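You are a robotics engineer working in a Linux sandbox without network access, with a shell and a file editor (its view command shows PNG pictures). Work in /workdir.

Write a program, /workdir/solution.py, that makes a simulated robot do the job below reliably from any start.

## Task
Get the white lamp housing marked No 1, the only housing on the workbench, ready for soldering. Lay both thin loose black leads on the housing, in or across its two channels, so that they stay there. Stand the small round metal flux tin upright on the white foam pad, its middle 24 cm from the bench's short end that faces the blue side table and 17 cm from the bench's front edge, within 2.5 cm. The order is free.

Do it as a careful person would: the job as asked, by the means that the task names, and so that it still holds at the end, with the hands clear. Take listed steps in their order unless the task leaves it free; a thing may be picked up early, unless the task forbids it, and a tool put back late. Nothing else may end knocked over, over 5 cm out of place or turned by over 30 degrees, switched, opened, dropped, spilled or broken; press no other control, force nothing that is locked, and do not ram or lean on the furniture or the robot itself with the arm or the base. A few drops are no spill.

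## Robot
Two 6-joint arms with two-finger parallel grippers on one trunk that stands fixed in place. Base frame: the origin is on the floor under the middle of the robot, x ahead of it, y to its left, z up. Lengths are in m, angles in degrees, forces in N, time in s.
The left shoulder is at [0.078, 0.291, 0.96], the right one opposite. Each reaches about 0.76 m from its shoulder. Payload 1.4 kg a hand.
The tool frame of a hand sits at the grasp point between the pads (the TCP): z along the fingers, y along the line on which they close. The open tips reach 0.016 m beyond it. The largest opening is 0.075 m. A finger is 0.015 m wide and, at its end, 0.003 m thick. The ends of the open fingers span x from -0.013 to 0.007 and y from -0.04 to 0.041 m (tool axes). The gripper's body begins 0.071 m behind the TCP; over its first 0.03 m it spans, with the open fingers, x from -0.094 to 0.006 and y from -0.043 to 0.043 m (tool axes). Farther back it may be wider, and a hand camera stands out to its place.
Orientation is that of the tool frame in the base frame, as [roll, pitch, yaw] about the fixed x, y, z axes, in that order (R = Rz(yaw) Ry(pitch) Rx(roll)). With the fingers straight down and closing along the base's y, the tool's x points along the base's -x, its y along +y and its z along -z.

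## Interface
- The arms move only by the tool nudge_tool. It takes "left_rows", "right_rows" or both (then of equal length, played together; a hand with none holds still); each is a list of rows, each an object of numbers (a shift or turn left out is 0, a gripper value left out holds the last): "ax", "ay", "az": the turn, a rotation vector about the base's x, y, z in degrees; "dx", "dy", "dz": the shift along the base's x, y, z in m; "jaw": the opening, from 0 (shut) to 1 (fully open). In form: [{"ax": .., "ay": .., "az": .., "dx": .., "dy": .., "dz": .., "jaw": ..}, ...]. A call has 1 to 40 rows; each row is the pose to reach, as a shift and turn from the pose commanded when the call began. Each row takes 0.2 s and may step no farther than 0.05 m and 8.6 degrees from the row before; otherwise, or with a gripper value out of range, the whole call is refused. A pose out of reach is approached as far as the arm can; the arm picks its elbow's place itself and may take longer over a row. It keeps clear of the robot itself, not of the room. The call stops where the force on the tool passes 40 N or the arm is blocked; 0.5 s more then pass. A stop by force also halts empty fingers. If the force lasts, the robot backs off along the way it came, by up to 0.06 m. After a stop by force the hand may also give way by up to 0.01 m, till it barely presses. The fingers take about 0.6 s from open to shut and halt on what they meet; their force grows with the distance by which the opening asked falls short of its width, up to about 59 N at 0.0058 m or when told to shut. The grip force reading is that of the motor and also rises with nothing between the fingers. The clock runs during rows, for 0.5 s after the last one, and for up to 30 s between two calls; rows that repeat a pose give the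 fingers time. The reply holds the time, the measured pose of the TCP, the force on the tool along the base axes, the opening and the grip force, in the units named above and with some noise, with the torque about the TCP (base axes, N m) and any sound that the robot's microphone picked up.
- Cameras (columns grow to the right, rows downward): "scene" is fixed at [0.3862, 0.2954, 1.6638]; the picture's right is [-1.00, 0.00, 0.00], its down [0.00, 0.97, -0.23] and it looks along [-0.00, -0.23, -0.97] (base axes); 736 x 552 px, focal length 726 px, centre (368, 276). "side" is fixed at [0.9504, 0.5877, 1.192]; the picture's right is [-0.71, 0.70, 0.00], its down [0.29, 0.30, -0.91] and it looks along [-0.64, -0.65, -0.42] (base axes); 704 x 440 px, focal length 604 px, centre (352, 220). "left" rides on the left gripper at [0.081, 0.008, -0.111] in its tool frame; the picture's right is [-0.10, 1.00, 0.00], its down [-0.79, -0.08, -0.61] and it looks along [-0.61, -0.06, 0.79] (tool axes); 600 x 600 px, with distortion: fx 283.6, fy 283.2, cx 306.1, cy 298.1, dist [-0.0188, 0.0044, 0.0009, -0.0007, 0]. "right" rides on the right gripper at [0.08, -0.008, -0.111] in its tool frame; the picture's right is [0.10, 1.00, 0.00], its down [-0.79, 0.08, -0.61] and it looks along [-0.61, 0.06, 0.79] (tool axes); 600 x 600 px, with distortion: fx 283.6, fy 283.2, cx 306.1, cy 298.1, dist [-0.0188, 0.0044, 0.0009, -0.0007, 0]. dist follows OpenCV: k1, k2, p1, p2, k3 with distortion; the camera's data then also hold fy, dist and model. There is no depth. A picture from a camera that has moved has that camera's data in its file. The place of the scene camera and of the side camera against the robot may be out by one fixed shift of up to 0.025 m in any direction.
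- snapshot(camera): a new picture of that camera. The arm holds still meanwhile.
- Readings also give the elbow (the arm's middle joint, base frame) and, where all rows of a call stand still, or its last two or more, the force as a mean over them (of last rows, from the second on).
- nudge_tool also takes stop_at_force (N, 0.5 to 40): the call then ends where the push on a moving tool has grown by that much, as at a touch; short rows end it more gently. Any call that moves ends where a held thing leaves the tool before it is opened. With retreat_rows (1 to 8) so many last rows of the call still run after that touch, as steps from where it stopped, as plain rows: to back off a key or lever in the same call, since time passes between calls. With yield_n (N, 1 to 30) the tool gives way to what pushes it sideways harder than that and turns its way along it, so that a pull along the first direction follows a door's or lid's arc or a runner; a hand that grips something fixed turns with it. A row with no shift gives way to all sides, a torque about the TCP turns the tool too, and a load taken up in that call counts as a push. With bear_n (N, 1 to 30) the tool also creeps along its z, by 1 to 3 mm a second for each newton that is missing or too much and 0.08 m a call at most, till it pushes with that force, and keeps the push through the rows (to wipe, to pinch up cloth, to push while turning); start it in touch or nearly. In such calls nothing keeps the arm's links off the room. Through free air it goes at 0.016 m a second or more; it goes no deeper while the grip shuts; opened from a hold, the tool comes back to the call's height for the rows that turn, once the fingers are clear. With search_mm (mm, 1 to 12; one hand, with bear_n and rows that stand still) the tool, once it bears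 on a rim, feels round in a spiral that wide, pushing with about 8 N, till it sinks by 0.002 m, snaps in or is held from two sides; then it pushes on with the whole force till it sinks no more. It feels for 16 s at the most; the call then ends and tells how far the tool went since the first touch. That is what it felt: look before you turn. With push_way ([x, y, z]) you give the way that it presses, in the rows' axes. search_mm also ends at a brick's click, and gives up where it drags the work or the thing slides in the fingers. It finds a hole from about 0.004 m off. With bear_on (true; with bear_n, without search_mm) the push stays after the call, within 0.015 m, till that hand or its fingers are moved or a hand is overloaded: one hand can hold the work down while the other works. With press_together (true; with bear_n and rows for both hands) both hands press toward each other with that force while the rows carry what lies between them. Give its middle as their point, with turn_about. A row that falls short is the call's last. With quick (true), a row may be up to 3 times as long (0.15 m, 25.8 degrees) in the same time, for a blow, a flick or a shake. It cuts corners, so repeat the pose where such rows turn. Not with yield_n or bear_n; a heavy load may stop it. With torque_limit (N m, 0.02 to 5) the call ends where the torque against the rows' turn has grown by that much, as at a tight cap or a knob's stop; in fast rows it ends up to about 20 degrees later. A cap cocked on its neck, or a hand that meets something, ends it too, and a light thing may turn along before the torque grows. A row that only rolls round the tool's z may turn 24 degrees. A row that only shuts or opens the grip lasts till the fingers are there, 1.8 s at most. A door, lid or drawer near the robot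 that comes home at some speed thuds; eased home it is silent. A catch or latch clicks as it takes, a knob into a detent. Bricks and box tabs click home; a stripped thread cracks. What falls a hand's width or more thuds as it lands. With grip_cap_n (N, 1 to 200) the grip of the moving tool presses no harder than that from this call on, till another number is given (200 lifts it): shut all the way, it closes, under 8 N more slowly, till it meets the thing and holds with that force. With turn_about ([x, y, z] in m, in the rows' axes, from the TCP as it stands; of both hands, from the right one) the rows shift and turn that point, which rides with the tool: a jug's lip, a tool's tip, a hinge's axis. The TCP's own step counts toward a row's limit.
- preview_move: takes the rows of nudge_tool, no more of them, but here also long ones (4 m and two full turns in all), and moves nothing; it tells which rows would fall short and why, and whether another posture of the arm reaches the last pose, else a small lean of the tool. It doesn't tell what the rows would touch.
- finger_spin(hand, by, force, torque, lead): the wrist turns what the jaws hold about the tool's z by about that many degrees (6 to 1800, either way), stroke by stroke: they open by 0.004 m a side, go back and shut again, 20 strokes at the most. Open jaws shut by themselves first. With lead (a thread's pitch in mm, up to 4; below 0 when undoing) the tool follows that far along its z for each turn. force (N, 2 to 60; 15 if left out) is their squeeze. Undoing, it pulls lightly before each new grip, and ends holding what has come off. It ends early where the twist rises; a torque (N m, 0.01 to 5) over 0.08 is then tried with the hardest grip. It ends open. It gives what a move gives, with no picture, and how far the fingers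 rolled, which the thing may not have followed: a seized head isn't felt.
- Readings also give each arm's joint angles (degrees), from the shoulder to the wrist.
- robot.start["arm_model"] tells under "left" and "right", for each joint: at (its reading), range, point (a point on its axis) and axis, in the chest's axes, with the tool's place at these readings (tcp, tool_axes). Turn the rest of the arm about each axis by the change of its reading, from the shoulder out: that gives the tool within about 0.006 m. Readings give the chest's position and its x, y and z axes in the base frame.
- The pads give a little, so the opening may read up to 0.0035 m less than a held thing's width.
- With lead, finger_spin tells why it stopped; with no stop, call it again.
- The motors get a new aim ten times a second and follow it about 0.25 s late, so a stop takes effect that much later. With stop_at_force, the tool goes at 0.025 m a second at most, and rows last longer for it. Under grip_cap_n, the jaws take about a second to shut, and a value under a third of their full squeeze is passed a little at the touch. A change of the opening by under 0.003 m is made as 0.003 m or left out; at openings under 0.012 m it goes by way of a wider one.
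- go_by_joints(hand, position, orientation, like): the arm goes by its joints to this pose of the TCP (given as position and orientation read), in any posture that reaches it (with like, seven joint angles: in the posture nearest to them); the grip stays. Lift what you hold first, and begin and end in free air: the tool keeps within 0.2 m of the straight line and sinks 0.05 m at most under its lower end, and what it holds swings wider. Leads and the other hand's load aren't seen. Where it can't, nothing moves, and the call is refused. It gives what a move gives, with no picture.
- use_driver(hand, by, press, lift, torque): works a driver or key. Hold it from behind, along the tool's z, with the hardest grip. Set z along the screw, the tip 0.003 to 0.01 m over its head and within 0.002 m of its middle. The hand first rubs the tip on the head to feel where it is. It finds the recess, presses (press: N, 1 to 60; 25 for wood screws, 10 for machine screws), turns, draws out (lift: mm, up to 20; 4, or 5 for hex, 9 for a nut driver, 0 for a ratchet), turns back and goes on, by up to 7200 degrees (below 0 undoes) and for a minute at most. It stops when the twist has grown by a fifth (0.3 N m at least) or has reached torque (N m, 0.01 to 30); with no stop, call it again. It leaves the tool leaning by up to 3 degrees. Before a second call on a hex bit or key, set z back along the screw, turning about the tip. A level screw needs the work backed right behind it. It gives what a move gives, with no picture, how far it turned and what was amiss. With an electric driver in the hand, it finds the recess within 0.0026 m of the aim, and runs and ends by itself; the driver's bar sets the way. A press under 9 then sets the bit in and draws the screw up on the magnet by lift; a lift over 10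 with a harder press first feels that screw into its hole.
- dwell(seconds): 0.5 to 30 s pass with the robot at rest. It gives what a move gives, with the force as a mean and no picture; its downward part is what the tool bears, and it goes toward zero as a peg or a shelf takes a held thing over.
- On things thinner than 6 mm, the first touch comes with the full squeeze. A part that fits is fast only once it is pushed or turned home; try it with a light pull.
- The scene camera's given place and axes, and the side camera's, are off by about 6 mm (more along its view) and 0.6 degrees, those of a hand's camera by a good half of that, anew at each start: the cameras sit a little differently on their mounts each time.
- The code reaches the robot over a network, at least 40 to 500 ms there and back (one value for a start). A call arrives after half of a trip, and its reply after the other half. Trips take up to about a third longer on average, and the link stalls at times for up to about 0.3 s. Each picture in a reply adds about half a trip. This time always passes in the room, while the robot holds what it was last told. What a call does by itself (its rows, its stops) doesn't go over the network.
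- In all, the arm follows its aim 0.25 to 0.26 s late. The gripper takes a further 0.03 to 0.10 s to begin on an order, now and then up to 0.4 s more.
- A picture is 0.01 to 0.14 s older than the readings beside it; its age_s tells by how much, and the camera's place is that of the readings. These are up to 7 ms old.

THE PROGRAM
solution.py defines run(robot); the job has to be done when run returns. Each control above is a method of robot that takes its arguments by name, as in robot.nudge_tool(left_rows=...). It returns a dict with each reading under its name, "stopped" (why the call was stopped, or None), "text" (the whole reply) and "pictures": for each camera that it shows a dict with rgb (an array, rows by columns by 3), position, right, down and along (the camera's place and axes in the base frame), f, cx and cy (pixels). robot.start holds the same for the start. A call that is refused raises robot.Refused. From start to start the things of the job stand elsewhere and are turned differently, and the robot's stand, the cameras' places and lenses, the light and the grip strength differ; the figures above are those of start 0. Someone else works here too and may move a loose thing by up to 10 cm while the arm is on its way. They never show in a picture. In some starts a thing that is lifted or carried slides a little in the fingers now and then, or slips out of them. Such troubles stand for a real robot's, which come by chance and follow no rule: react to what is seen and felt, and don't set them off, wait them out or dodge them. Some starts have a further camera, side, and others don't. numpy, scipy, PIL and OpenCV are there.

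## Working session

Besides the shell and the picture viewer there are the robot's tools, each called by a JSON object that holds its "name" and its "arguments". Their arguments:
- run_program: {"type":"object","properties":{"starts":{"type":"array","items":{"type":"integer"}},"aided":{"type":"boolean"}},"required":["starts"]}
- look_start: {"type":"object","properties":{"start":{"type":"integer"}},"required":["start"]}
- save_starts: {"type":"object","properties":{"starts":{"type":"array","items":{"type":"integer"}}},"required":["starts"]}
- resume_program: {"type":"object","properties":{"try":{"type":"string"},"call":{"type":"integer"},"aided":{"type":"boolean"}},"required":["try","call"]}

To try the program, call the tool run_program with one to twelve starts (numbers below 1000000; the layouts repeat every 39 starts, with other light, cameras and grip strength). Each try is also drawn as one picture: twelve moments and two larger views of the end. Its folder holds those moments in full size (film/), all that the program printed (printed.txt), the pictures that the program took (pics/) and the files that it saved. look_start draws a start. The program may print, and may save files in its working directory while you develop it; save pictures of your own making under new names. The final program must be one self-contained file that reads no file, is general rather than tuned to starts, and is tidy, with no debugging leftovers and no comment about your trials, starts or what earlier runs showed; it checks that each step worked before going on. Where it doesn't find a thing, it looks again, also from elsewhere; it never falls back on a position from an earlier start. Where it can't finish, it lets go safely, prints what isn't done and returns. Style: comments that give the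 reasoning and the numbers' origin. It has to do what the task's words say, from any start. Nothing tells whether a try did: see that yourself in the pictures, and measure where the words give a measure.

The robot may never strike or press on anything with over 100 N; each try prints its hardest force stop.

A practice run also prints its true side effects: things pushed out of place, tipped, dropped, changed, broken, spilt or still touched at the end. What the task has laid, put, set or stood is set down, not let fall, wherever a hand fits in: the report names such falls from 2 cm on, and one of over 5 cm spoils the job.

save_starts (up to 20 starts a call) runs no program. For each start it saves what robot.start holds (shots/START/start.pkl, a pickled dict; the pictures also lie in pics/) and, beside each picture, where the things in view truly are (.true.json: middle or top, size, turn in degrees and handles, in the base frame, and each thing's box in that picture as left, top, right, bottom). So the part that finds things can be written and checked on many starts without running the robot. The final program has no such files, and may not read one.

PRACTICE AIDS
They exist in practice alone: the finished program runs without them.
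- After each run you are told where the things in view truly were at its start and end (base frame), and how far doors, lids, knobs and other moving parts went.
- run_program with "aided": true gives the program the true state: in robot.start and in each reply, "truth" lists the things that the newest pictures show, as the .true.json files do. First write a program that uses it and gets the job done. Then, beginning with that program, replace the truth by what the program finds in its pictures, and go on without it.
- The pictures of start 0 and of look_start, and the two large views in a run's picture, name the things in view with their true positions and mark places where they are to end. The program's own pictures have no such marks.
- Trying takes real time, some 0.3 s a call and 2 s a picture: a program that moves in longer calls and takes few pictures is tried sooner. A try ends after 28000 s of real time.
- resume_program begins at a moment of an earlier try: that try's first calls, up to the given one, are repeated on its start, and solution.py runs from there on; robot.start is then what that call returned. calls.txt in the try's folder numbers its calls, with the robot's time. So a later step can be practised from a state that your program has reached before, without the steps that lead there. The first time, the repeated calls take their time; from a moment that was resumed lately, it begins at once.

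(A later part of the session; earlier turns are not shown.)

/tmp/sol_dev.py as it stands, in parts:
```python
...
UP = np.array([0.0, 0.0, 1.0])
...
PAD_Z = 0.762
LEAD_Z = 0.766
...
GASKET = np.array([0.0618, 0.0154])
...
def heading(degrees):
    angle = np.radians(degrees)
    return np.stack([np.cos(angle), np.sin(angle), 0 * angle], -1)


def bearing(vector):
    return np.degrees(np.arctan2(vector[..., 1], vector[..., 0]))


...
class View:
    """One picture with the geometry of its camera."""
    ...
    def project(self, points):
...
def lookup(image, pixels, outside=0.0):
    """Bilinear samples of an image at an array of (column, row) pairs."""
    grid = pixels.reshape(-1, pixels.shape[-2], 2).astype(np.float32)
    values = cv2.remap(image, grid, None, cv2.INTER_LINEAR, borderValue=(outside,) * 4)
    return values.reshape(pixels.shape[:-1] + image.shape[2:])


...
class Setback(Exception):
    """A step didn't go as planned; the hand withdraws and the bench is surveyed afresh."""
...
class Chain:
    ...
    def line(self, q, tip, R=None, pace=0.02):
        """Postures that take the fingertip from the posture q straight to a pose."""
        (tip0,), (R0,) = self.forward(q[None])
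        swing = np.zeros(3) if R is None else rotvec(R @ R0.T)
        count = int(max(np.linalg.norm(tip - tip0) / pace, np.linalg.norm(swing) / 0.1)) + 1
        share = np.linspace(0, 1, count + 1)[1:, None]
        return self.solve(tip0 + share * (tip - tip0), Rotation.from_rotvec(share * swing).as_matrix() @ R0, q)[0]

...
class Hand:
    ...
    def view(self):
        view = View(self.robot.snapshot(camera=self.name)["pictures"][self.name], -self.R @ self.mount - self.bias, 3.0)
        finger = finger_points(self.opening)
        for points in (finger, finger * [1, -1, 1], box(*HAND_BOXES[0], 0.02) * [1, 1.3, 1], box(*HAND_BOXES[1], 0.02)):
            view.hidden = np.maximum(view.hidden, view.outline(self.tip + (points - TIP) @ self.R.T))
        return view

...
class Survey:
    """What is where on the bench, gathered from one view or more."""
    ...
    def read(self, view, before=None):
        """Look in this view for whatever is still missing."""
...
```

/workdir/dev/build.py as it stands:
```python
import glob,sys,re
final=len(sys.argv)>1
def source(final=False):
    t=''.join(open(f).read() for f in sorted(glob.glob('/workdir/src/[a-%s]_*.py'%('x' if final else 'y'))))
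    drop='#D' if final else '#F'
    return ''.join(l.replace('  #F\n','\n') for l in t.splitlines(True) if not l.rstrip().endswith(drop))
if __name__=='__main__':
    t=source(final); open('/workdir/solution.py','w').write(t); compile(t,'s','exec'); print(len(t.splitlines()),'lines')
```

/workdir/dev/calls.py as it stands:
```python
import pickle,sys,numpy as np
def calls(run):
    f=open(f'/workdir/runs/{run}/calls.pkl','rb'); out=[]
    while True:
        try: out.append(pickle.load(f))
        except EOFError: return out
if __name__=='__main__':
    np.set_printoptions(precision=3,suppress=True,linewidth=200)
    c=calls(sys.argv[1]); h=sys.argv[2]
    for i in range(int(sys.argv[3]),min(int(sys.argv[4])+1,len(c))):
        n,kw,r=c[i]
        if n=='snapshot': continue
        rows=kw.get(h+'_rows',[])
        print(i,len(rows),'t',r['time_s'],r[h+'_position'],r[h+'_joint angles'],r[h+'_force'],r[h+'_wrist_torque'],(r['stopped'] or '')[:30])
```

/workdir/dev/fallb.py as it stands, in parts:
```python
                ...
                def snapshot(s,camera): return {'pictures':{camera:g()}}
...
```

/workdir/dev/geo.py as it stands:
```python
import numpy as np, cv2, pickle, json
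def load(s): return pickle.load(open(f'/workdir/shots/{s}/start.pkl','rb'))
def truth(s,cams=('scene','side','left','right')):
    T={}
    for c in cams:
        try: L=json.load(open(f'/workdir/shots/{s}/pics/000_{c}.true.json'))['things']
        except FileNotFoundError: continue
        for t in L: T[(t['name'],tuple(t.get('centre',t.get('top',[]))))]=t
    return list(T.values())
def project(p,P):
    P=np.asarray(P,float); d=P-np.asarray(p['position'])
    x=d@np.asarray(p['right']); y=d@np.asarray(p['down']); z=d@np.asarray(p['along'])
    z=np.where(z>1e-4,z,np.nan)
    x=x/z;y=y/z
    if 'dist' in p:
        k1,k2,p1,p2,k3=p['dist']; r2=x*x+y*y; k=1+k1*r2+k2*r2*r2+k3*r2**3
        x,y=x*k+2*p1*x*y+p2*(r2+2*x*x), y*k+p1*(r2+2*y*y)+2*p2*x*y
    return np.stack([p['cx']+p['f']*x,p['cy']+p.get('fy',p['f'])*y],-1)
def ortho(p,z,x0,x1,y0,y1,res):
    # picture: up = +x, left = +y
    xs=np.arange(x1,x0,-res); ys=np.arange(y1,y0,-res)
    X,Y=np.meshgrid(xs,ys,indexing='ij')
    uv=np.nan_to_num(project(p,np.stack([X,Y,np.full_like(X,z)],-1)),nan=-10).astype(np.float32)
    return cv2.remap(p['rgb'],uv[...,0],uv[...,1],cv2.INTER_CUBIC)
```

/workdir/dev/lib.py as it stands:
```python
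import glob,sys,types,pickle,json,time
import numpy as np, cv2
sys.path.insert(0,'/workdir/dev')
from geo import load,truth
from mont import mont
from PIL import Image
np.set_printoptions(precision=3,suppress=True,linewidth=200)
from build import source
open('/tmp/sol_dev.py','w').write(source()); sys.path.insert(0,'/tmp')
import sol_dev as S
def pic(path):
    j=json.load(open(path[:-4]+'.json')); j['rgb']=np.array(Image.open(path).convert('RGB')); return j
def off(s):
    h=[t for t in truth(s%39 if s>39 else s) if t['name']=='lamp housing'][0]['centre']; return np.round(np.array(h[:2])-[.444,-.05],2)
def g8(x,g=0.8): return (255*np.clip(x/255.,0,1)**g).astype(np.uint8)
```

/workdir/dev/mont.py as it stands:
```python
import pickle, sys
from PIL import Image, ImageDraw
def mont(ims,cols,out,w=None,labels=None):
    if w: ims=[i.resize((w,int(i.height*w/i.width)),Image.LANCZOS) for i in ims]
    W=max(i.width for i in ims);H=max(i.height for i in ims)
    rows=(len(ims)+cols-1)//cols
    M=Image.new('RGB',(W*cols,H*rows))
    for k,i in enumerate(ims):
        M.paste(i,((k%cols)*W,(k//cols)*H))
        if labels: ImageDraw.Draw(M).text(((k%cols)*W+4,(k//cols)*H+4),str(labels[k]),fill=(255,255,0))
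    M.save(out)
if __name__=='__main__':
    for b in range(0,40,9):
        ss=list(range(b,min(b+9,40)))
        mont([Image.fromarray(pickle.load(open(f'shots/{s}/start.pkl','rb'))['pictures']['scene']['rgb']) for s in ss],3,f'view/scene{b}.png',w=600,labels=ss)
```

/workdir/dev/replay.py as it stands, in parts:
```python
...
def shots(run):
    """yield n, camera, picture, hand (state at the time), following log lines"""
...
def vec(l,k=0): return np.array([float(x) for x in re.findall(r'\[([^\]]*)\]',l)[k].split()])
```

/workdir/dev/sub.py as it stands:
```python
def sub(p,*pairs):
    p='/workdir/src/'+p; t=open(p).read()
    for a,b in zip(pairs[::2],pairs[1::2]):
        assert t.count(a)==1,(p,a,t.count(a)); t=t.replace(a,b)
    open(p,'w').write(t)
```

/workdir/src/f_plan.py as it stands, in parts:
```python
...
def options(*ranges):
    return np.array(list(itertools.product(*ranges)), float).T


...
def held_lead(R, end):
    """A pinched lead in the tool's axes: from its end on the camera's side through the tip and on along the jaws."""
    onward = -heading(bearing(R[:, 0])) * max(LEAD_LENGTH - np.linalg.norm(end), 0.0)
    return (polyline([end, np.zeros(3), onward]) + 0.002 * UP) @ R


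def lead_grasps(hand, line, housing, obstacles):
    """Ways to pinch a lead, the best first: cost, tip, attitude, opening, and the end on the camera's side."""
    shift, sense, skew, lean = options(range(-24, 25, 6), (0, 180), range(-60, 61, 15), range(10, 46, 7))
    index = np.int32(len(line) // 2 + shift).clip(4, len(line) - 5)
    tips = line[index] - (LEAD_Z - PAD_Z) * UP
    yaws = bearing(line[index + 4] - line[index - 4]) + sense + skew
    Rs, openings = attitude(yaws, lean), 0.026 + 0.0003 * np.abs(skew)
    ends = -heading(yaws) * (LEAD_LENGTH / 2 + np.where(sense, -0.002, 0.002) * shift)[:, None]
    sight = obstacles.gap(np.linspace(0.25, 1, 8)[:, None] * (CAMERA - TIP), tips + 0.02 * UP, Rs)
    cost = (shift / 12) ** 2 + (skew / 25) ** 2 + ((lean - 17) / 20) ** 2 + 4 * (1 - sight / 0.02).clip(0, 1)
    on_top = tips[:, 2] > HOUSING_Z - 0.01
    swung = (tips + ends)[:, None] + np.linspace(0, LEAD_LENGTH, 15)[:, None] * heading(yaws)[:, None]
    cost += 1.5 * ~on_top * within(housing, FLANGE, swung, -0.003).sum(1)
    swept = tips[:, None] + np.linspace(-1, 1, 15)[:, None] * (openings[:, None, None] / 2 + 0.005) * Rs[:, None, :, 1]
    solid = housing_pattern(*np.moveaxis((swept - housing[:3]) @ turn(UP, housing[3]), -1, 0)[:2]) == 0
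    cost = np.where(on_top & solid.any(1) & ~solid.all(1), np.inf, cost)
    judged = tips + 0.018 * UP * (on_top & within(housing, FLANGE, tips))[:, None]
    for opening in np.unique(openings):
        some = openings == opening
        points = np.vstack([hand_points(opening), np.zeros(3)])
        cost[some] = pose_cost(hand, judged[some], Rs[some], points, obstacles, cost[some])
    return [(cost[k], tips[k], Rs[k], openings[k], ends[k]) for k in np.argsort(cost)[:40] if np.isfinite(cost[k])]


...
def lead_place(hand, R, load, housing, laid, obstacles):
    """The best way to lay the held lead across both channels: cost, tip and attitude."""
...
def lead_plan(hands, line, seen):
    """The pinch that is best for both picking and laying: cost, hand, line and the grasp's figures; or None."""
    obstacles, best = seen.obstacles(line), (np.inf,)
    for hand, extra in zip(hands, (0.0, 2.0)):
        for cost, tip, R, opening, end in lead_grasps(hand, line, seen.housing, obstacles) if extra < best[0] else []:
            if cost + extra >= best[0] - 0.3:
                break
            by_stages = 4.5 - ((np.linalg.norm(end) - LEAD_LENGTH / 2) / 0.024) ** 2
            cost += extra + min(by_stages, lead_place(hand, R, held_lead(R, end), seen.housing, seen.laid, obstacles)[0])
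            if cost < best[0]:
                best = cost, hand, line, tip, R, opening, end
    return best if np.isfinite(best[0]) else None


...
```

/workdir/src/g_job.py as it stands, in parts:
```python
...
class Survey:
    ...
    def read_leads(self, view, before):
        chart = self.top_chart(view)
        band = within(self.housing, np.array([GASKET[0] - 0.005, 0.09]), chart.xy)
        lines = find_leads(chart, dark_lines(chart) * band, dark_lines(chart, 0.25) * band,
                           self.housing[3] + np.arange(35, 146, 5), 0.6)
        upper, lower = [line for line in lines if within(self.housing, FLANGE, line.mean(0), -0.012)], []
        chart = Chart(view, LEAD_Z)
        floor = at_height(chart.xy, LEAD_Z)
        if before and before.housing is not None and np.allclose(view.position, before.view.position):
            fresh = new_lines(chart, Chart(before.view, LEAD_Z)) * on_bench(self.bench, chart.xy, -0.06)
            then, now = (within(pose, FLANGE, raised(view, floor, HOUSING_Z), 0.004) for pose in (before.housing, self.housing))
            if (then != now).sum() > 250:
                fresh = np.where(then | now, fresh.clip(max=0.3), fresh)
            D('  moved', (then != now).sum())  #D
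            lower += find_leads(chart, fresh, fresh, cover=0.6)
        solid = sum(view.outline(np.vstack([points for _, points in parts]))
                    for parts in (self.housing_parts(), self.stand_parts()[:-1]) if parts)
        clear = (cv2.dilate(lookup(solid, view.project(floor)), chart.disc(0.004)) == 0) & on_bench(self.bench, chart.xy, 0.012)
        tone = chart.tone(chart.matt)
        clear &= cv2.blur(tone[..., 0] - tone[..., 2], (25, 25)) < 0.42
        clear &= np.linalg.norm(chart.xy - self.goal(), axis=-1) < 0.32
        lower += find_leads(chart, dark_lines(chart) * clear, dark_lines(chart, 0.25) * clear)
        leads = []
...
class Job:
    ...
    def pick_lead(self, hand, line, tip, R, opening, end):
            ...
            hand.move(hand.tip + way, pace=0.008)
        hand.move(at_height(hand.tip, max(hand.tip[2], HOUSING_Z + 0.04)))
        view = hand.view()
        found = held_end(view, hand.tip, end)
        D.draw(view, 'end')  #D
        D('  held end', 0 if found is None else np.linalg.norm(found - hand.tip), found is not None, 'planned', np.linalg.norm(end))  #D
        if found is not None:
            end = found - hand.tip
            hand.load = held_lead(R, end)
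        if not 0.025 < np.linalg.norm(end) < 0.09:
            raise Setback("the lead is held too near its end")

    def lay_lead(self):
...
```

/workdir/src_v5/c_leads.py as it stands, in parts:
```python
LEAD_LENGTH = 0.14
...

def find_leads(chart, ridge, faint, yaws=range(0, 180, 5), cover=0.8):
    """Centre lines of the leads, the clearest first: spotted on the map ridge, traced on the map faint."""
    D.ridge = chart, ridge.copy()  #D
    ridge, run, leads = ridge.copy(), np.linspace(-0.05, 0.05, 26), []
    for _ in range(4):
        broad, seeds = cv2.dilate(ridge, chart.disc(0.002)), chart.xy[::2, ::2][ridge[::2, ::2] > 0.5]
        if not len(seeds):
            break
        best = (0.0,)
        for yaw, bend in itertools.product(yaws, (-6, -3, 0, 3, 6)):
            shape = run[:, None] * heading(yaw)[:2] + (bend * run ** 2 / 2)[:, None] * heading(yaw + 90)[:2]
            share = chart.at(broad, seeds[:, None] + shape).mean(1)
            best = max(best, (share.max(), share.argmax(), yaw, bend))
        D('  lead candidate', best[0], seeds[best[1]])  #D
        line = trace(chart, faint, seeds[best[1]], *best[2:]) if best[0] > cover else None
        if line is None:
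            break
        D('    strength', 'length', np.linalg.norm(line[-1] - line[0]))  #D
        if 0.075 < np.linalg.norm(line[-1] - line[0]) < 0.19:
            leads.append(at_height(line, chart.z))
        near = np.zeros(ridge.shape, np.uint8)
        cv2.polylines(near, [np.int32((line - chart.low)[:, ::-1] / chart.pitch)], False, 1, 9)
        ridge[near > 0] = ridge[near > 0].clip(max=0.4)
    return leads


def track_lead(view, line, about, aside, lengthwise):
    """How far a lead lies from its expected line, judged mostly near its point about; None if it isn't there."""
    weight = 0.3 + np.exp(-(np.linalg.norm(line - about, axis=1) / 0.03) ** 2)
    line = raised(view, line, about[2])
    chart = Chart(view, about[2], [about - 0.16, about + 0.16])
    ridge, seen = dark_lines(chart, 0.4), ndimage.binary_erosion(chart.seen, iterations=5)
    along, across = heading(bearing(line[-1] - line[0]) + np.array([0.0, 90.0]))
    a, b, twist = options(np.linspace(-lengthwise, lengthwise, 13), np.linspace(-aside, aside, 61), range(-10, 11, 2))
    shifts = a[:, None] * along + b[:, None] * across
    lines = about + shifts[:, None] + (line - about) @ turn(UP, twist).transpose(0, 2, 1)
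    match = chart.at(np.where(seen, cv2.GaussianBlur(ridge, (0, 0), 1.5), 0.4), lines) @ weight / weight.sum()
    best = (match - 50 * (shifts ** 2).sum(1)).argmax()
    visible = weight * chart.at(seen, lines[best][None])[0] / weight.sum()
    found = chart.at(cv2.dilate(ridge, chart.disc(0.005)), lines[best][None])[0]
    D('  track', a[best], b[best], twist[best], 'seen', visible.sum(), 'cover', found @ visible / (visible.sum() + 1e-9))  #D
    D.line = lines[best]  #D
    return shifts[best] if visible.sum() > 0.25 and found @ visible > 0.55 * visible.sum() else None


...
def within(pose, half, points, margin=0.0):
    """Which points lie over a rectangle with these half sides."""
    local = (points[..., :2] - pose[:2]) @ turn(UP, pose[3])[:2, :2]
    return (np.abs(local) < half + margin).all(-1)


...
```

View /workdir/view/a.png

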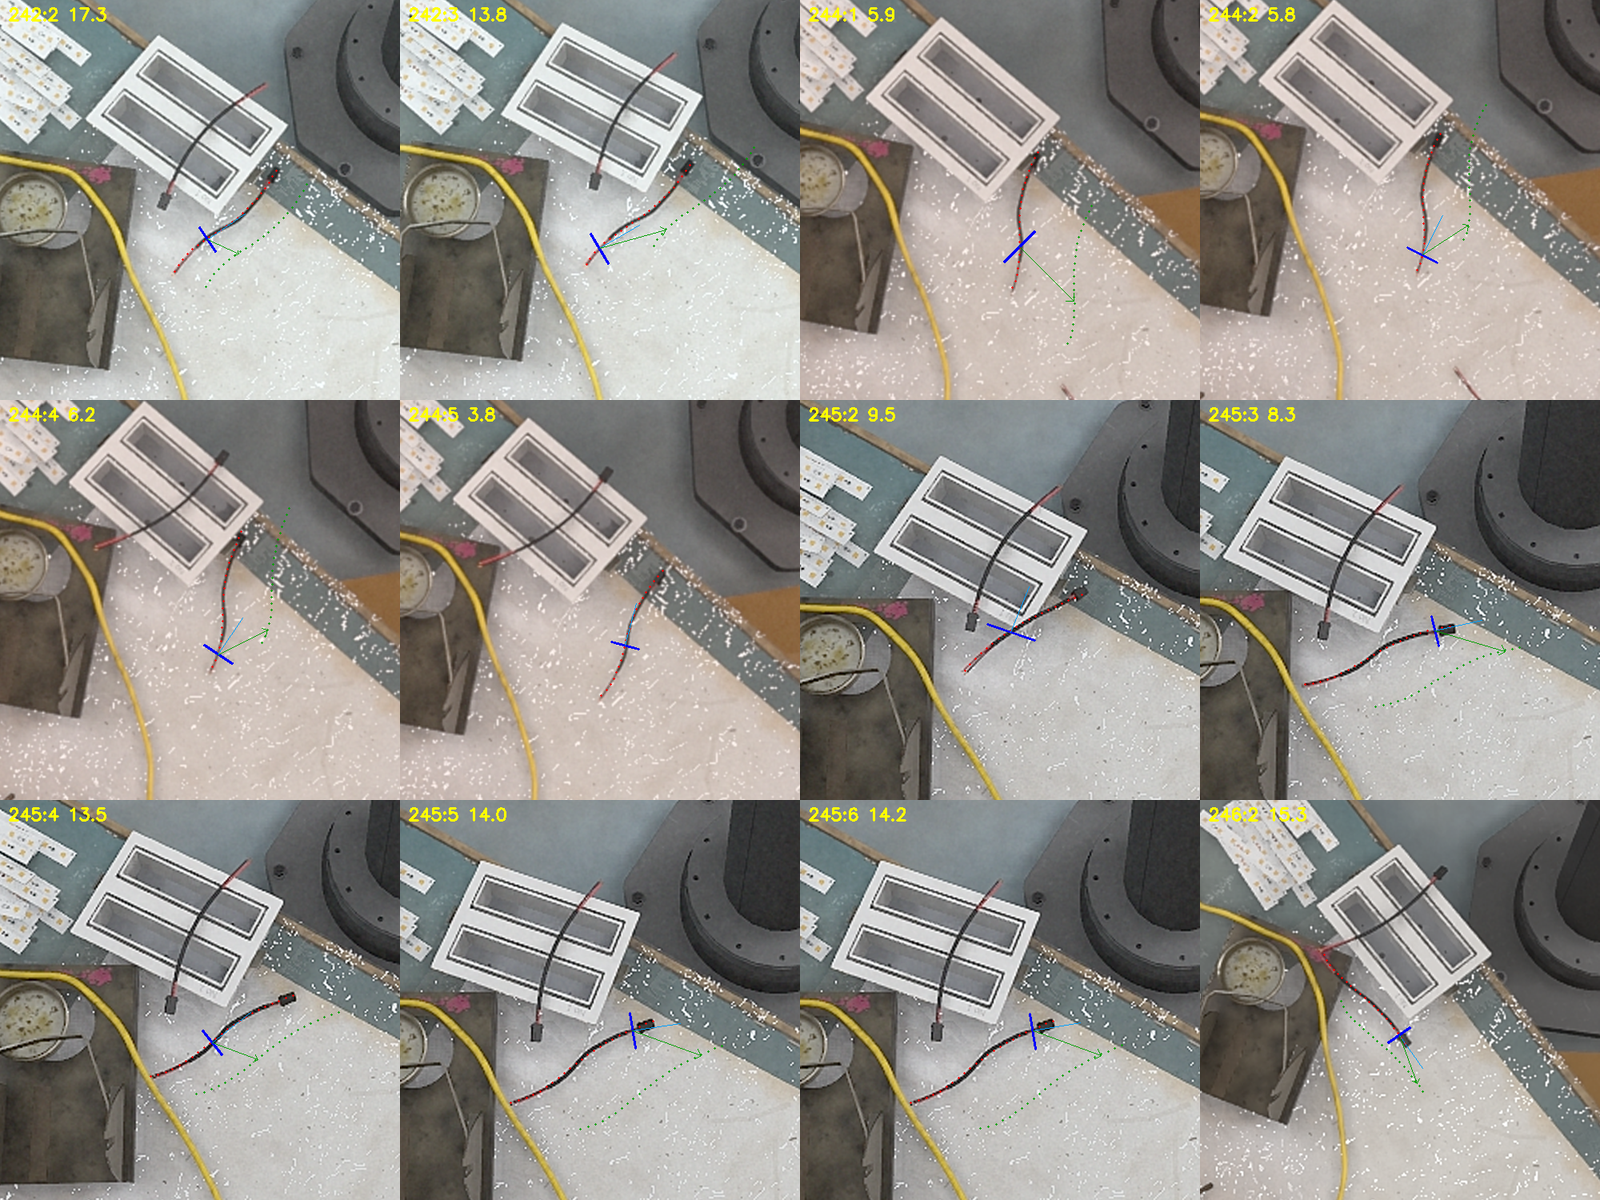

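View /workdir/view/b.png

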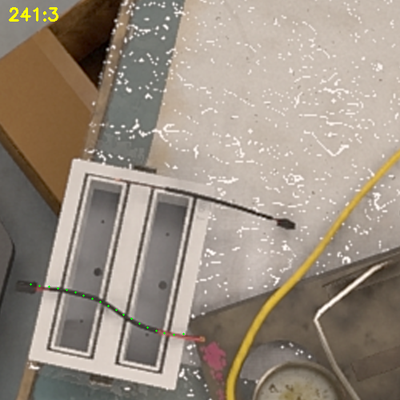

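```bash
cd /workdir; sed -n 50,58p runs/024_start244/calls.txt | cut -c1-120; awk '/FORCED/{n++} n==2' runs/024_start241/log.txt | grep -v "^      #\|miss \[\|travel" | head -60 | cut -c1-150; cat > solution.py <<'EOF'
def run(robot):
    robot.snapshot(camera="left")
    r = robot.nudge_tool(left_rows=[{"dz": 0.01 * k} for k in range(1, 7)])
    print(r["left_opening"], r["left_grasp_force"], r["left_position"])
    robot.snapshot(camera="left")
    r = robot.nudge_tool(left_rows=[{"dy": 0.01 * k} for k in range(1, 5)])
    print(r["left_opening"], r["left_grasp_force"], r["left_position"])
    robot.snapshot(camera="left")
EOF
```

```text
50 115.8 s nudge_tool
51 117.2 s nudge_tool
52 118.3 s nudge_tool
53 119.5 s nudge_tool
54 120.8 s nudge_tool
55 121.9 s nudge_tool
56 123.2 s nudge_tool
57 125.0 s nudge_tool
58 130.6 s nudge_tool
FORCED DROP lead 0.7802 [0.4158 0.0458 0.852]
SETBACK forced drop lead 0.78
    pic #76 scene
  housing [0.3875 -0.0082 0.8117 92.2593 0. 0.] 0.1464 0.6339
  stand [0.5416 -0.0329 392.9166] 1.58
  tin candidate [0.5254 -0.0678] 0.6479 1
  tin candidate [0.6008 0.4759] 0.2242 0.9342
  lead candidate 0.9263 [0.3794 -0.0341]
    strength length 0.1103
  lead candidate 0.5396 [0.3334 0.0179]
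  moved 432
  lead candidate 0.7308 [0.448 0.062]
    strength length 0.05801
  lead candidate 0.3228 [0.328 -0.028]
  lead candidate 0.6624 [0.716 0.064]
survey missing (a lead)
    pic #77 side
  housing [0.3869 -0.0158 0.8017 89.9605 0. 0.] 0.1003 0.3134
  lead candidate 0.9338 [0.3834 -0.0321]
    strength length 0.1041
  lead candidate 0.6368 [0.3854 0.0419]
    strength length 0.07801
  lead candidate 0.2886 [0.3374 -0.0301]
  lead candidate 0.5052 [0.46 0.04]
survey housing [0.3874 -0.0081 0.811 92.2593 0. 0.] tin [0.5254 -0.0678 0.795] goal [0.5059 0.2053] loose () laid ([0.3889 -0.0339 0.8148], [0.3845 0.
tin plan 3.989 right 1 (48, 49) [0.5059 0.2053 0.785] (48, 49)
    pic #79 right
  tin candidate [0.5368 -0.0629] 0.6383 1
  tin fit [0.5395 -0.06 0.7925 0. -1.7665 -1.1784] 0.7121
    pic #81 right
  tin fit [0.5375 -0.0582 0.7935 0. -2.388 -0.5897] 0.7732
    pic #83 right
  tin fit [0.5371 -0.057 0.7929 0. -2.1791 -0.6126] 0.8065
  at depth [-0.0015 0.0009 -0.]
    pic #85 right
  gripped 0.0043
    pic #89 right
    pic #99 scene
  housing [0.3875 -0.0082 0.8116 92.2404 0. 0.] 0.1447 0.6338
  stand [0.5404 -0.0309 391.8888] 1.586
  tin candidate [0.6046 0.4774] 0.223 0.9231
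  tin candidate [0.5089 0.2041] 0.6037 0.711
  lead candidate 0.9247 [0.3795 -0.0341]
    strength length 0.1104
  lead candidate 0.5434 [0.3335 0.0179]
  moved 429
  lead candidate 0.7308 [0.448 0.062]
    strength length 0.05801
  lead candidate 0.5735 [0.526 0.228]
  lead candidate 0.6619 [0.716 0.064]
survey missing (a lead)
    pic #100 side
  housing [0.3857 -0.0168 0.8011 89.8966 0. 0.] 0.1014 0.3126
  lead candidate 0.9298 [0.3835 -0.0321]
    strength length 0.1041
  lead candidate 0.6436 [0.3855 0.0419]
    strength length 0.08
  lead candidate 0.2969 [0.3375 -0.0301]
  lead candidate 0.5019 [0.492 0.06]
survey housing [0.3875 -0.0081 0.811 92.2404 0. 0.] tin [0.5089 0.2041 0.785] goal [0.5059 0.2053] loose () laid ([0.389 -0.0338 0.8148], [0.3835 0.04
```

{"name": "resume_program", "arguments": {"try": "024_start244", "call": 54}}

```text
start 244: the program ran to its end; ended at 127 s after 5 calls; force stops 0; side effects: pigtail was dropped, not set down; connector lead was let fall 8 cm into its place; picture: runs/025_start244/film.png
truly, at the start (base frame, m): connector lead middle [0.525, 0.118, 0.767], turned 91.0 degrees; lamp housing middle [0.494, -0.1, 0.786], turned -88.0 degrees; connector lead middle [0.604, 0.199, 0.764], turned -80.0 degrees; flux tin middle [0.632, -0.159, 0.783], turned -70.0 degrees; white foam pad top [0.61, 0.16, 0.762], turned -90.0 degrees; led strip middle [0.493, -0.28, 0.761], turned -90.0 degrees; led strip middle [0.528, -0.272, 0.762], turned -91.0 degrees; led strip middle [0.542, -0.246, 0.761], turned 87.0 degrees; led strip middle [0.537, -0.267, 0.766], turned -90.0 degrees; led strip middle [0.502, -0.31, 0.763], turned 94.0 degrees; led strip middle [0.511, -0.311, 0.764], turned -88.0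 degrees; led strip middle [0.528, -0.298, 0.766], turned -90.0 degrees; led strip middle [0.552, -0.272, 0.763], turned 89.0 degrees; led strip middle [0.566, -0.269, 0.761], turned -90.0 degrees; led strip middle [0.568, -0.281, 0.765], turned 106.0 degrees; led strip middle [0.576, -0.266, 0.763], turned -92.0 degrees
truly, at the end (base frame, m): connector lead middle [0.525, 0.003, 0.765], turned 62.0 degrees; lamp housing middle [0.494, -0.1, 0.786], turned -88.0 degrees; connector lead middle [0.604, 0.199, 0.764], turned -80.0 degrees; flux tin middle [0.632, -0.159, 0.783], turned -70.0 degrees; white foam pad top [0.61, 0.16, 0.762], turned -90.0 degrees; soldering iron switch middle [0.509, 0.05, 0.669], turned to 11.0 degrees (shut -11.0, open 11.0); soldering iron plug middle [0.509, 0.15, 0.665], turned -90.0 degrees; soldering iron cord middle [0.653, 0.122, 0.652]; soldering iron stand middle [0.667, -0.129, 0.821], turned -57.0 degrees; drill bit middle [0.809, -0.024, 0.764], turned -9.0 degrees; broken drill bit middle [0.823, -0.019, 0.764], turned -7.0 degrees; steel bench block middle [0.802, 0.251, 0.773], turned -90.0 degrees; soldering iron middle [0.676, -0.2, 0.861], turned 52.0 degrees; led strip middle [0.542, -0.246, 0.761], turned 87.0 degrees; led strip middle [0.537, -0.267, 0.766], turned -90.0 degrees; led strip middle [0.576, -0.266, 0.763], turned -92.0 degrees
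truly, parts that move: wire stripper handle turns from 38 (shut) to 0 (open) degrees: -0 at the start, -0 to -0 on the way, -0 at the end; soldering iron switch turns from -11 (shut) to 11 (open) degrees: 11 at the start, 11 to 11 on the way, 11 at the end
0.0 42.7 [0.5466, 0.0342, 0.8307]
0.0 43.0 [0.5441, 0.0763, 0.8209]
```

```bash
cd /workdir; python3 dev/build.py; ls runs/025_start244/pics; cd dev; cat > /tmp/m.py <<'EOF'
from lib import *
fs=sorted(glob.glob('/workdir/runs/025_start244/pics/*left.png'))[-3:]
os_=[f for f in sorted(glob.glob('/workdir/runs/024_start244/o_*trk.jpg'))][2:6]
ims=[Image.open(f).convert('RGB').crop((120,60,480,420)) for f in os_+fs]
mont(ims,4,'/workdir/view/a.png',w=420,labels=[f.split('/')[-1] for f in os_+fs])
EOF
PYTHONPATH=. python3 /tmp/m.py
```

```text
1364 lines
071_left.json
071_left.png
073_left.json
073_left.png
076_left.json
076_left.pngTraceback (most recent call last):
  File "/tmp/m.py", line 1, in <module>
    from lib import *
  File "/workdir/dev/lib.py", line 2, in <module>
    import numpy as np, cv2
ModuleNotFoundError: No module named 'cv2'
```

View /workdir/view/a.png

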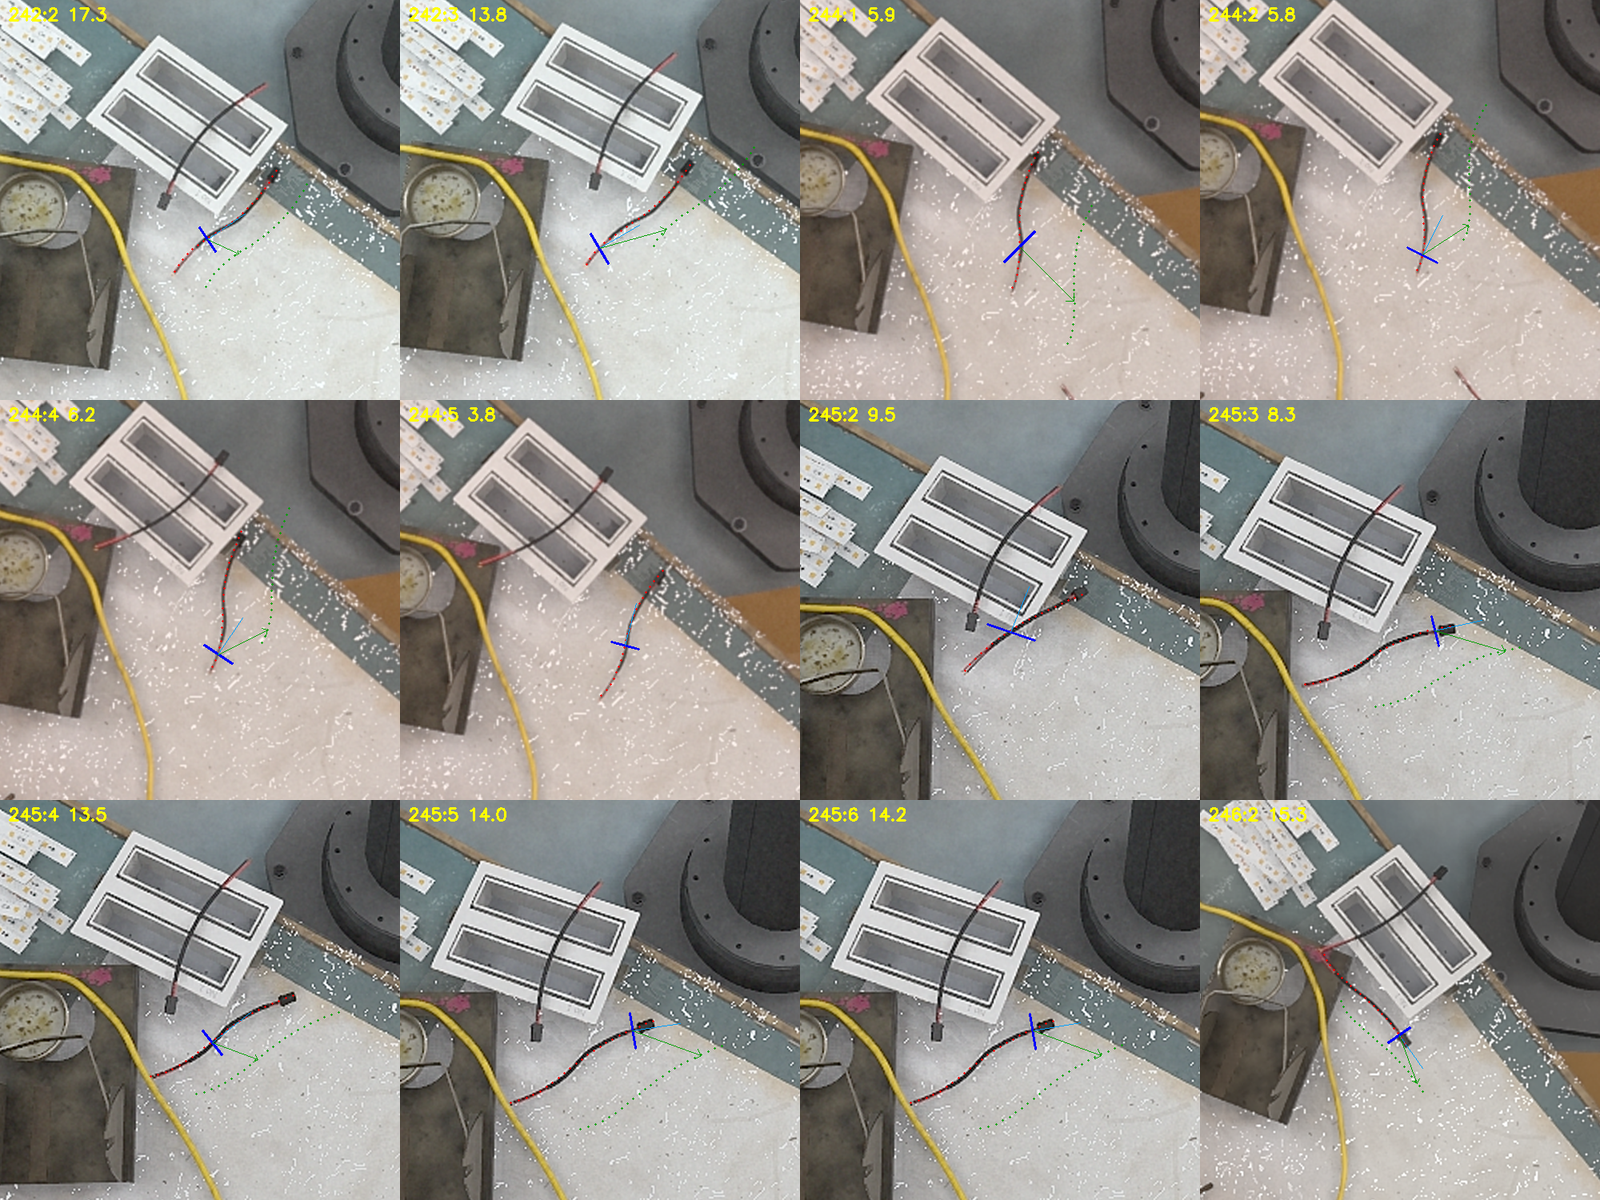

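```bash
cd /workdir/dev; cp /tmp/m.py tmp_m.py; python3 tmp_m.py && echo ok; rm tmp_m.py
```

```text
ok
```

View /workdir/view/a.png

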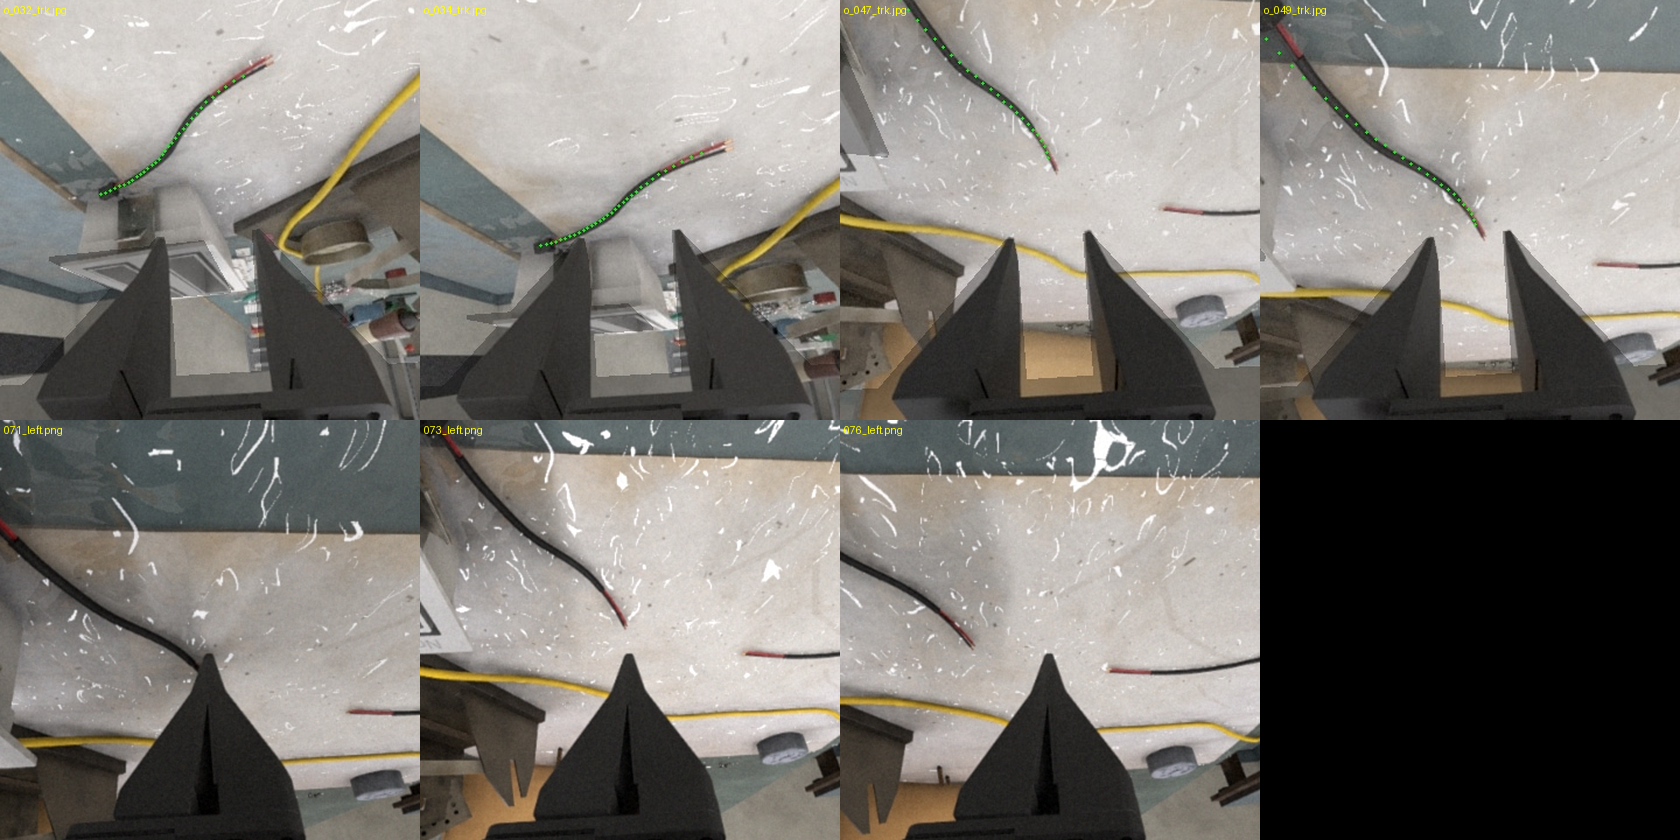

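```bash
cd /workdir/dev; cat > red.py <<'EOF'
from replay import *
for d in sorted(sum([glob.glob('/workdir/runs/'+g) for g in sys.argv[1].split(',')],[])):
    run=d.split('/')[-1]
    L=open(d+'/log.txt').read().splitlines(); sh=vec([l for l in L if l.startswith('shift')][0])
    gs=[g for n,cam,g,h,l in shots(run) if cam=='scene'][2:]
    v=S.View(gs[0](),sh); s=S.Survey(); s.read(v)
    for l in s.loose:
        c=np.log(S.lookup(cv2.GaussianBlur(v.rgb,(0,0),0.8),v.project(l)[None])[0]+8)
        r=S.ndimage.uniform_filter1d(c[:,0]-c[:,1],3); r-=np.percentile(r,30)
        print(run[9:],' '.join('%2.0f'%(100*x) for x in r[::2]))
EOF
python3 red.py '024_*,023_start22[6-9]'
```

```text
226 -2 -1 -2 10 22 21 11 -1  0 -1 -1  0  0  1 -1 -1 -1  0 -1 -0 -0  2  1  1  0  0  0  6 25 35 30 24 22 23 25 22
226  9 21 25 27 32 32 31 30  9  0  0  0 -0 -0 -1  1  1 -2 -1  1 -0 -1  1  0  1  0 -0  9 17 12  2 -2 -1  1
227 -3 -4 -1  8 20 23 13  1  0 -1 -1 -1 -1 -1  0  0 -0 -0  1  0  0  0  1  1  1  0  1  8 20 28 27 28 21 18 11  5
227  8 12 15 21 23 30 25 12  2 -1 -2 -1 -0 -0  0  1  1  0 -0 -0  0 -0  0  1  1  1  5 18 24 13  1 -2 -6
228 -1 -1  5 22 26 23 12  1  0 -0  0  0 -0 -0 -0  1  1  0 -0 -0 -0 -0  0  1  1  0  0  6 19 25 23 21 20 21 19 14
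228  3  1  4 23 21 13  3  0 -0 -0 -1 -0  0  0  1  1  0 -1 -1 -1  0 -1 -1  0  1 11 23 24 21 22 18 16 14
229  9 11 12 13 12 14 18 10  2  0 -1 -0 -0  0 -0 -0 -0  0  0  0  1  0 -1 -0  1  1  1  1  5 15 20 21  8 -1 -0
229 15 18 20 22 24 23 17  6  1  0  0  0  0  1  0  0 -0 -1 -1 -1 -1 -1  0 -0 -0  1 10 24 26 10 -1 -4
238 10 11 14 16 17 16 17 13  4  0  1  1  1  1  1  1 -1 -1  0  0 -1 -1 -0 -0 -0  0  0 -0  1  5 14 18 17  4 -1 -1
238 12 15 15 15 15 14 13  7  1  0  0  0  0 -0 -1 -0  0 -0 -1 -1 -0  0 -0 -0 -0  0  5 13 17  9  1  1  3
239 23 30 28 23 24 24 20  8  0 -1 -1  0 -0 -0  0 -1 -1 -1  0  2  2  1  1  2  1 -0  1  2 14 27 28 19  3 -2 -1
239 13 16 18 19 24 30 24  6 -1 -1  1 -0 -0  1  2  2 -0 -1  0 -0 -0  1  1 -0  1  2  9 15 16  7 -0 -1
240  1 -1  4 21 28 22  9  0 -0  0  0  0 -1  1  0 -1  0  0  1 -0 -0  1  0 -1 -1 -1  1 12 30 34 32 29 23 21 17 15
240 -1 -1  1 18 31 24  6  0  1 -0  1  1 -1 -1 -0 -0  0 -1  0  0 -1 -1  1  2  1 16 35 37 31 30 29 27 24
241 10 15 18 16 19 21 20 16  5 -1 -0  0  1  1  0 -1 -0  0  1  0 -0  0  0  8 15  7  0 -2 -2  6 22 25 26  8 -1 -1
241 -2 -1 -1 12 29 30 15  3  0 -0  1  1 -0 -1 -1  0  0  1  2  2 -2 -3 -0  0  1 11 23 26 27 24 26 27
242 20 18 14 19 29 28 17  8  1 -1 -0  1  0 -0 -0 -1 -0  0  0 -0 -0  0 -0 -0  1  0 -0  0  4 17 21 18  9  2  2  2
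242 19 19 21 24 24 24 15  4  1  2  1 -0 -0 -0  0 -0 -1 -1 -0  0  0 -0 -0 -0  0  1  6 22 33 15  3  2
243  2  1  2 12 20 20 14  2  0  0  1  2  1  1  1 -1 -1 -0 -1 -0 -0 -1 -1 -0  0  0 -0  2 11 17 17 15 17 15 12
243 12 11  8  7  7  5  2  0  1  1  0  0  0 -1 -2 -0  0  0  1 -0 -0 -1 -1 -0  1  4  8  8  4 -1 -3
244 11 13 10 10 14 19 21 12  2  0  0  1  0  0 -0  0 -0 -0 -0  0  0 -0 -1  1  0  1 -0 -2  1 10 20 22 14 -1 -2 -1
244 -0  0  4 19 24 20  8  1 -1 -0  0 -1 -0 -0 -1 -0  0 -1 -0  0  0  1  0  1  2  9 15 13 17 18 16 14
245 -1 -0 -0  9 23 31 22  3  2  2  1 -0 -0  0 -0  1  1  0 -1 -1 -1 -2 -2 -0  0 -0  1  9 31 38 37 33 24 18 13 10
245 20 24 27 28 33 33 25  8  1  0  0 -0 -1  0  0 -0  1 -0 -1 -0  1 -0 -1 -2 -0  2 20 38 34  9  2  1  0
246 13 18 16 20 20 20 20 21  9 -0 -0 -0 -0  0  1  1  0  0  0 -0 -1 -1 -0  0 -0 -1  0  0  0  5 16 20 16  5 -1 -1
246  5  7  6  4  4  5  4  2  1  0 -0 -1 -1 -0 -0 -1 -1 -1 -1  0  1  1  1  1  1  2  2  2  4  3  0  1
247 13 15 16 18 22 25 22 14  2  0 -0  0 -0 -0 -0  0  0  0 -0 -0  0  1  0 -0  0  0 -0  0  6 24 32 28 13  0 -0
247 12 15 16 21 24 24 20  7  0  1  1 -0 -1 -1 -0  0 -1 -1 -0  0 -0  0  0  0  1  2 10 22 26 13 -0 -0  0
```

```bash
cd /workdir/dev; cat > tmp_e.py <<'EOF'
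from sub import sub
sub('c_leads.py',
'def find_leads(chart, ridge, faint, yaws=range(0, 180, 5), cover=0.8):','def find_leads(chart, ridge, faint, yaws=range(0, 180, 5), cover=0.8, shortest=0.075):',
'if 0.075 < np.linalg.norm(line[-1] - line[0]) < 0.19:','if shortest < np.linalg.norm(line[-1] - line[0]) < 0.19:',
'''def track_lead(''','''def bare_wire(view, line):
    """For each point of a lead, from 0 to 1, how much it shows the thin red wire rather than sleeve or plug."""
    colour = np.log(lookup(cv2.GaussianBlur(view.rgb, (0, 0), 0.8), view.project(line)[None])[0] + 8)
    red = ndimage.uniform_filter1d(colour[:, 0] - colour[:, 1], 5)
    return np.clip((red - np.percentile(red, 30)) / 0.12, 0, 1)


def track_lead(''')
sub('f_plan.py',
'def lead_grasps(hand, line, housing, obstacles):','def lead_grasps(hand, line, seen, obstacles):',
'''    shift, sense, skew, lean = options(range(-24, 25, 6), (0, 180), range(-60, 61, 15), range(10, 46, 7))
    index = np.int32(len(line) // 2 + shift).clip(4, len(line) - 5)
    tips = line[index] - (LEAD_Z - PAD_Z) * UP
    yaws = bearing(line[index + 4] - line[index - 4]) + sense + skew
''','''    housing, middle = seen.housing, len(line) // 2
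    places = np.unique(np.clip(middle + np.arange(-36, 37, 6), 2, len(line) - 3))
    shift, sense, skew, lean = options(places - middle, (0, 180), range(-60, 61, 15), range(10, 46, 7))
    index = np.int32(middle + shift)
    tips = line[index] - (LEAD_Z - PAD_Z) * UP
    yaws = bearing(np.gradient(line, axis=0))[index] + sense + skew
''',
'''    cost = (shift / 12) ** 2 + (skew / 25) ** 2 + ((lean - 17) / 20) ** 2 + 4 * (1 - sight / 0.02).clip(0, 1)
''','''    cost = off_centre(ends) + (skew / 25) ** 2 + ((lean - 17) / 20) ** 2 + 4 * (1 - sight / 0.02).clip(0, 1)
    cost += 5 * bare_wire(seen.view, line)[index]
''',
'''def lead_grasps(''','''def off_centre(end):
    """The cost of pinching a lead so far from its end."""
    return np.minimum(((np.linalg.norm(end, axis=-1) - LEAD_LENGTH / 2) / 0.024) ** 2, 4)


def lead_grasps(''',
'lead_grasps(hand, line, seen.housing, obstacles)','lead_grasps(hand, line, seen, obstacles)',
'''            by_stages = 4.5 - ((np.linalg.norm(end) - LEAD_LENGTH / 2) / 0.024) ** 2
            cost += extra + min(by_stages, lead_place(hand, R, held_lead(R, end), seen.housing, seen.laid, obstacles)[0])
''','''            laying = lead_place(hand, R, held_lead(R, end), seen.housing, seen.laid, obstacles)[0]
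            cost += extra + min(laying, 4.5 - off_centre(end))
''',
'''    ends = -heading(yaws) * (LEAD_LENGTH / 2 + np.where(sense, -0.002, 0.002) * shift)[:, None]
''','''    ends = -heading(yaws) * (LEAD_LENGTH / 2 + np.where(sense, -0.002, 0.002) * shift).clip(0.004)[:, None]
''')
sub('g_job.py',
'''        band = within(self.housing, np.array([GASKET[0] - 0.005, 0.09]), chart.xy)
''','''        band = within(self.housing, np.array([GASKET[0] - (0.005 if view is self.view else 0.017), 0.09]), chart.xy)
''',
'find_leads(chart, fresh, fresh, cover=0.6)','find_leads(chart, fresh, fresh, cover=0.6, shortest=0.05)',
'''            hand.load = held_lead(R, end)
        if not 0.025''','''            hand.load = held_lead(R, end)
        elif abs(np.linalg.norm(line[-1] - line[0]) - LEAD_LENGTH) > 0.022:
            raise Setback("it isn't clear where the lead is held")
        if not 0.025''')
EOF
python3 tmp_e.py; rm tmp_e.py; python3 replan.py 024_start242:2,3 024_start244:1,2,4 024_start245:3,4,5 024_start246:2 024_start241:3 022_start223:2 022_start217:2
```

```text
024_start242 2 1+1 [0] left cost 17.4 (-17, 24) end 94 op 26 way [(30, 300, 2.5)] 2s
024_start242 3 1+1 [0] left cost 15.3 (-38, 31) end 132 op 39 way [(30, 345, 0.6)] 2s
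024_start244 1 0+2 [0, 0] left cost 5.9 (-92, 38) end 46 op 39 way [(70, 0, 1.7)] 3s
024_start244 2 0+2 [0, 0] left cost 1.8 (-62, 31) end 58 op 30 way [] 3s
024_start244 4 1+1 [0] left cost 8.1 (-80, 38) end 46 op 44 way [(40, 345, 0.8)] 2s
024_start245 3 1+1 [0] left cost 8.7 (-36, 38) end 10 op 30 way [(30, 315, 1.8)] 2s
024_start245 4 1+1 [0] left cost 8.0 (-39, 45) end 10 op 26 way [(40, 315, 2.0)] 2s
024_start245 5 1+1 [0] left cost 8.2 (-37, 45) end 8 op 26 way [(30, 315, 1.9)] 2s
024_start246 2 1+1 [10] left cost 16.2 (-79, 45) end 12 op 30 way [(70, 345, 1.6)] 3s
024_start241 3 1+1 [0] left cost 3.3 (-1, 17) end 70 op 26 way [(50, 315, 2.2)] 2s
022_start223 2 1+1 [0] left cost 11.0 (-30, 38) end 8 op 26 way [(50, 315, 2.3)] 2s
022_start217 2 1+1 [0] left cost 8.8 (12, 24) end 128 op 26 way [(60, 330, 1.9)] 2s
```

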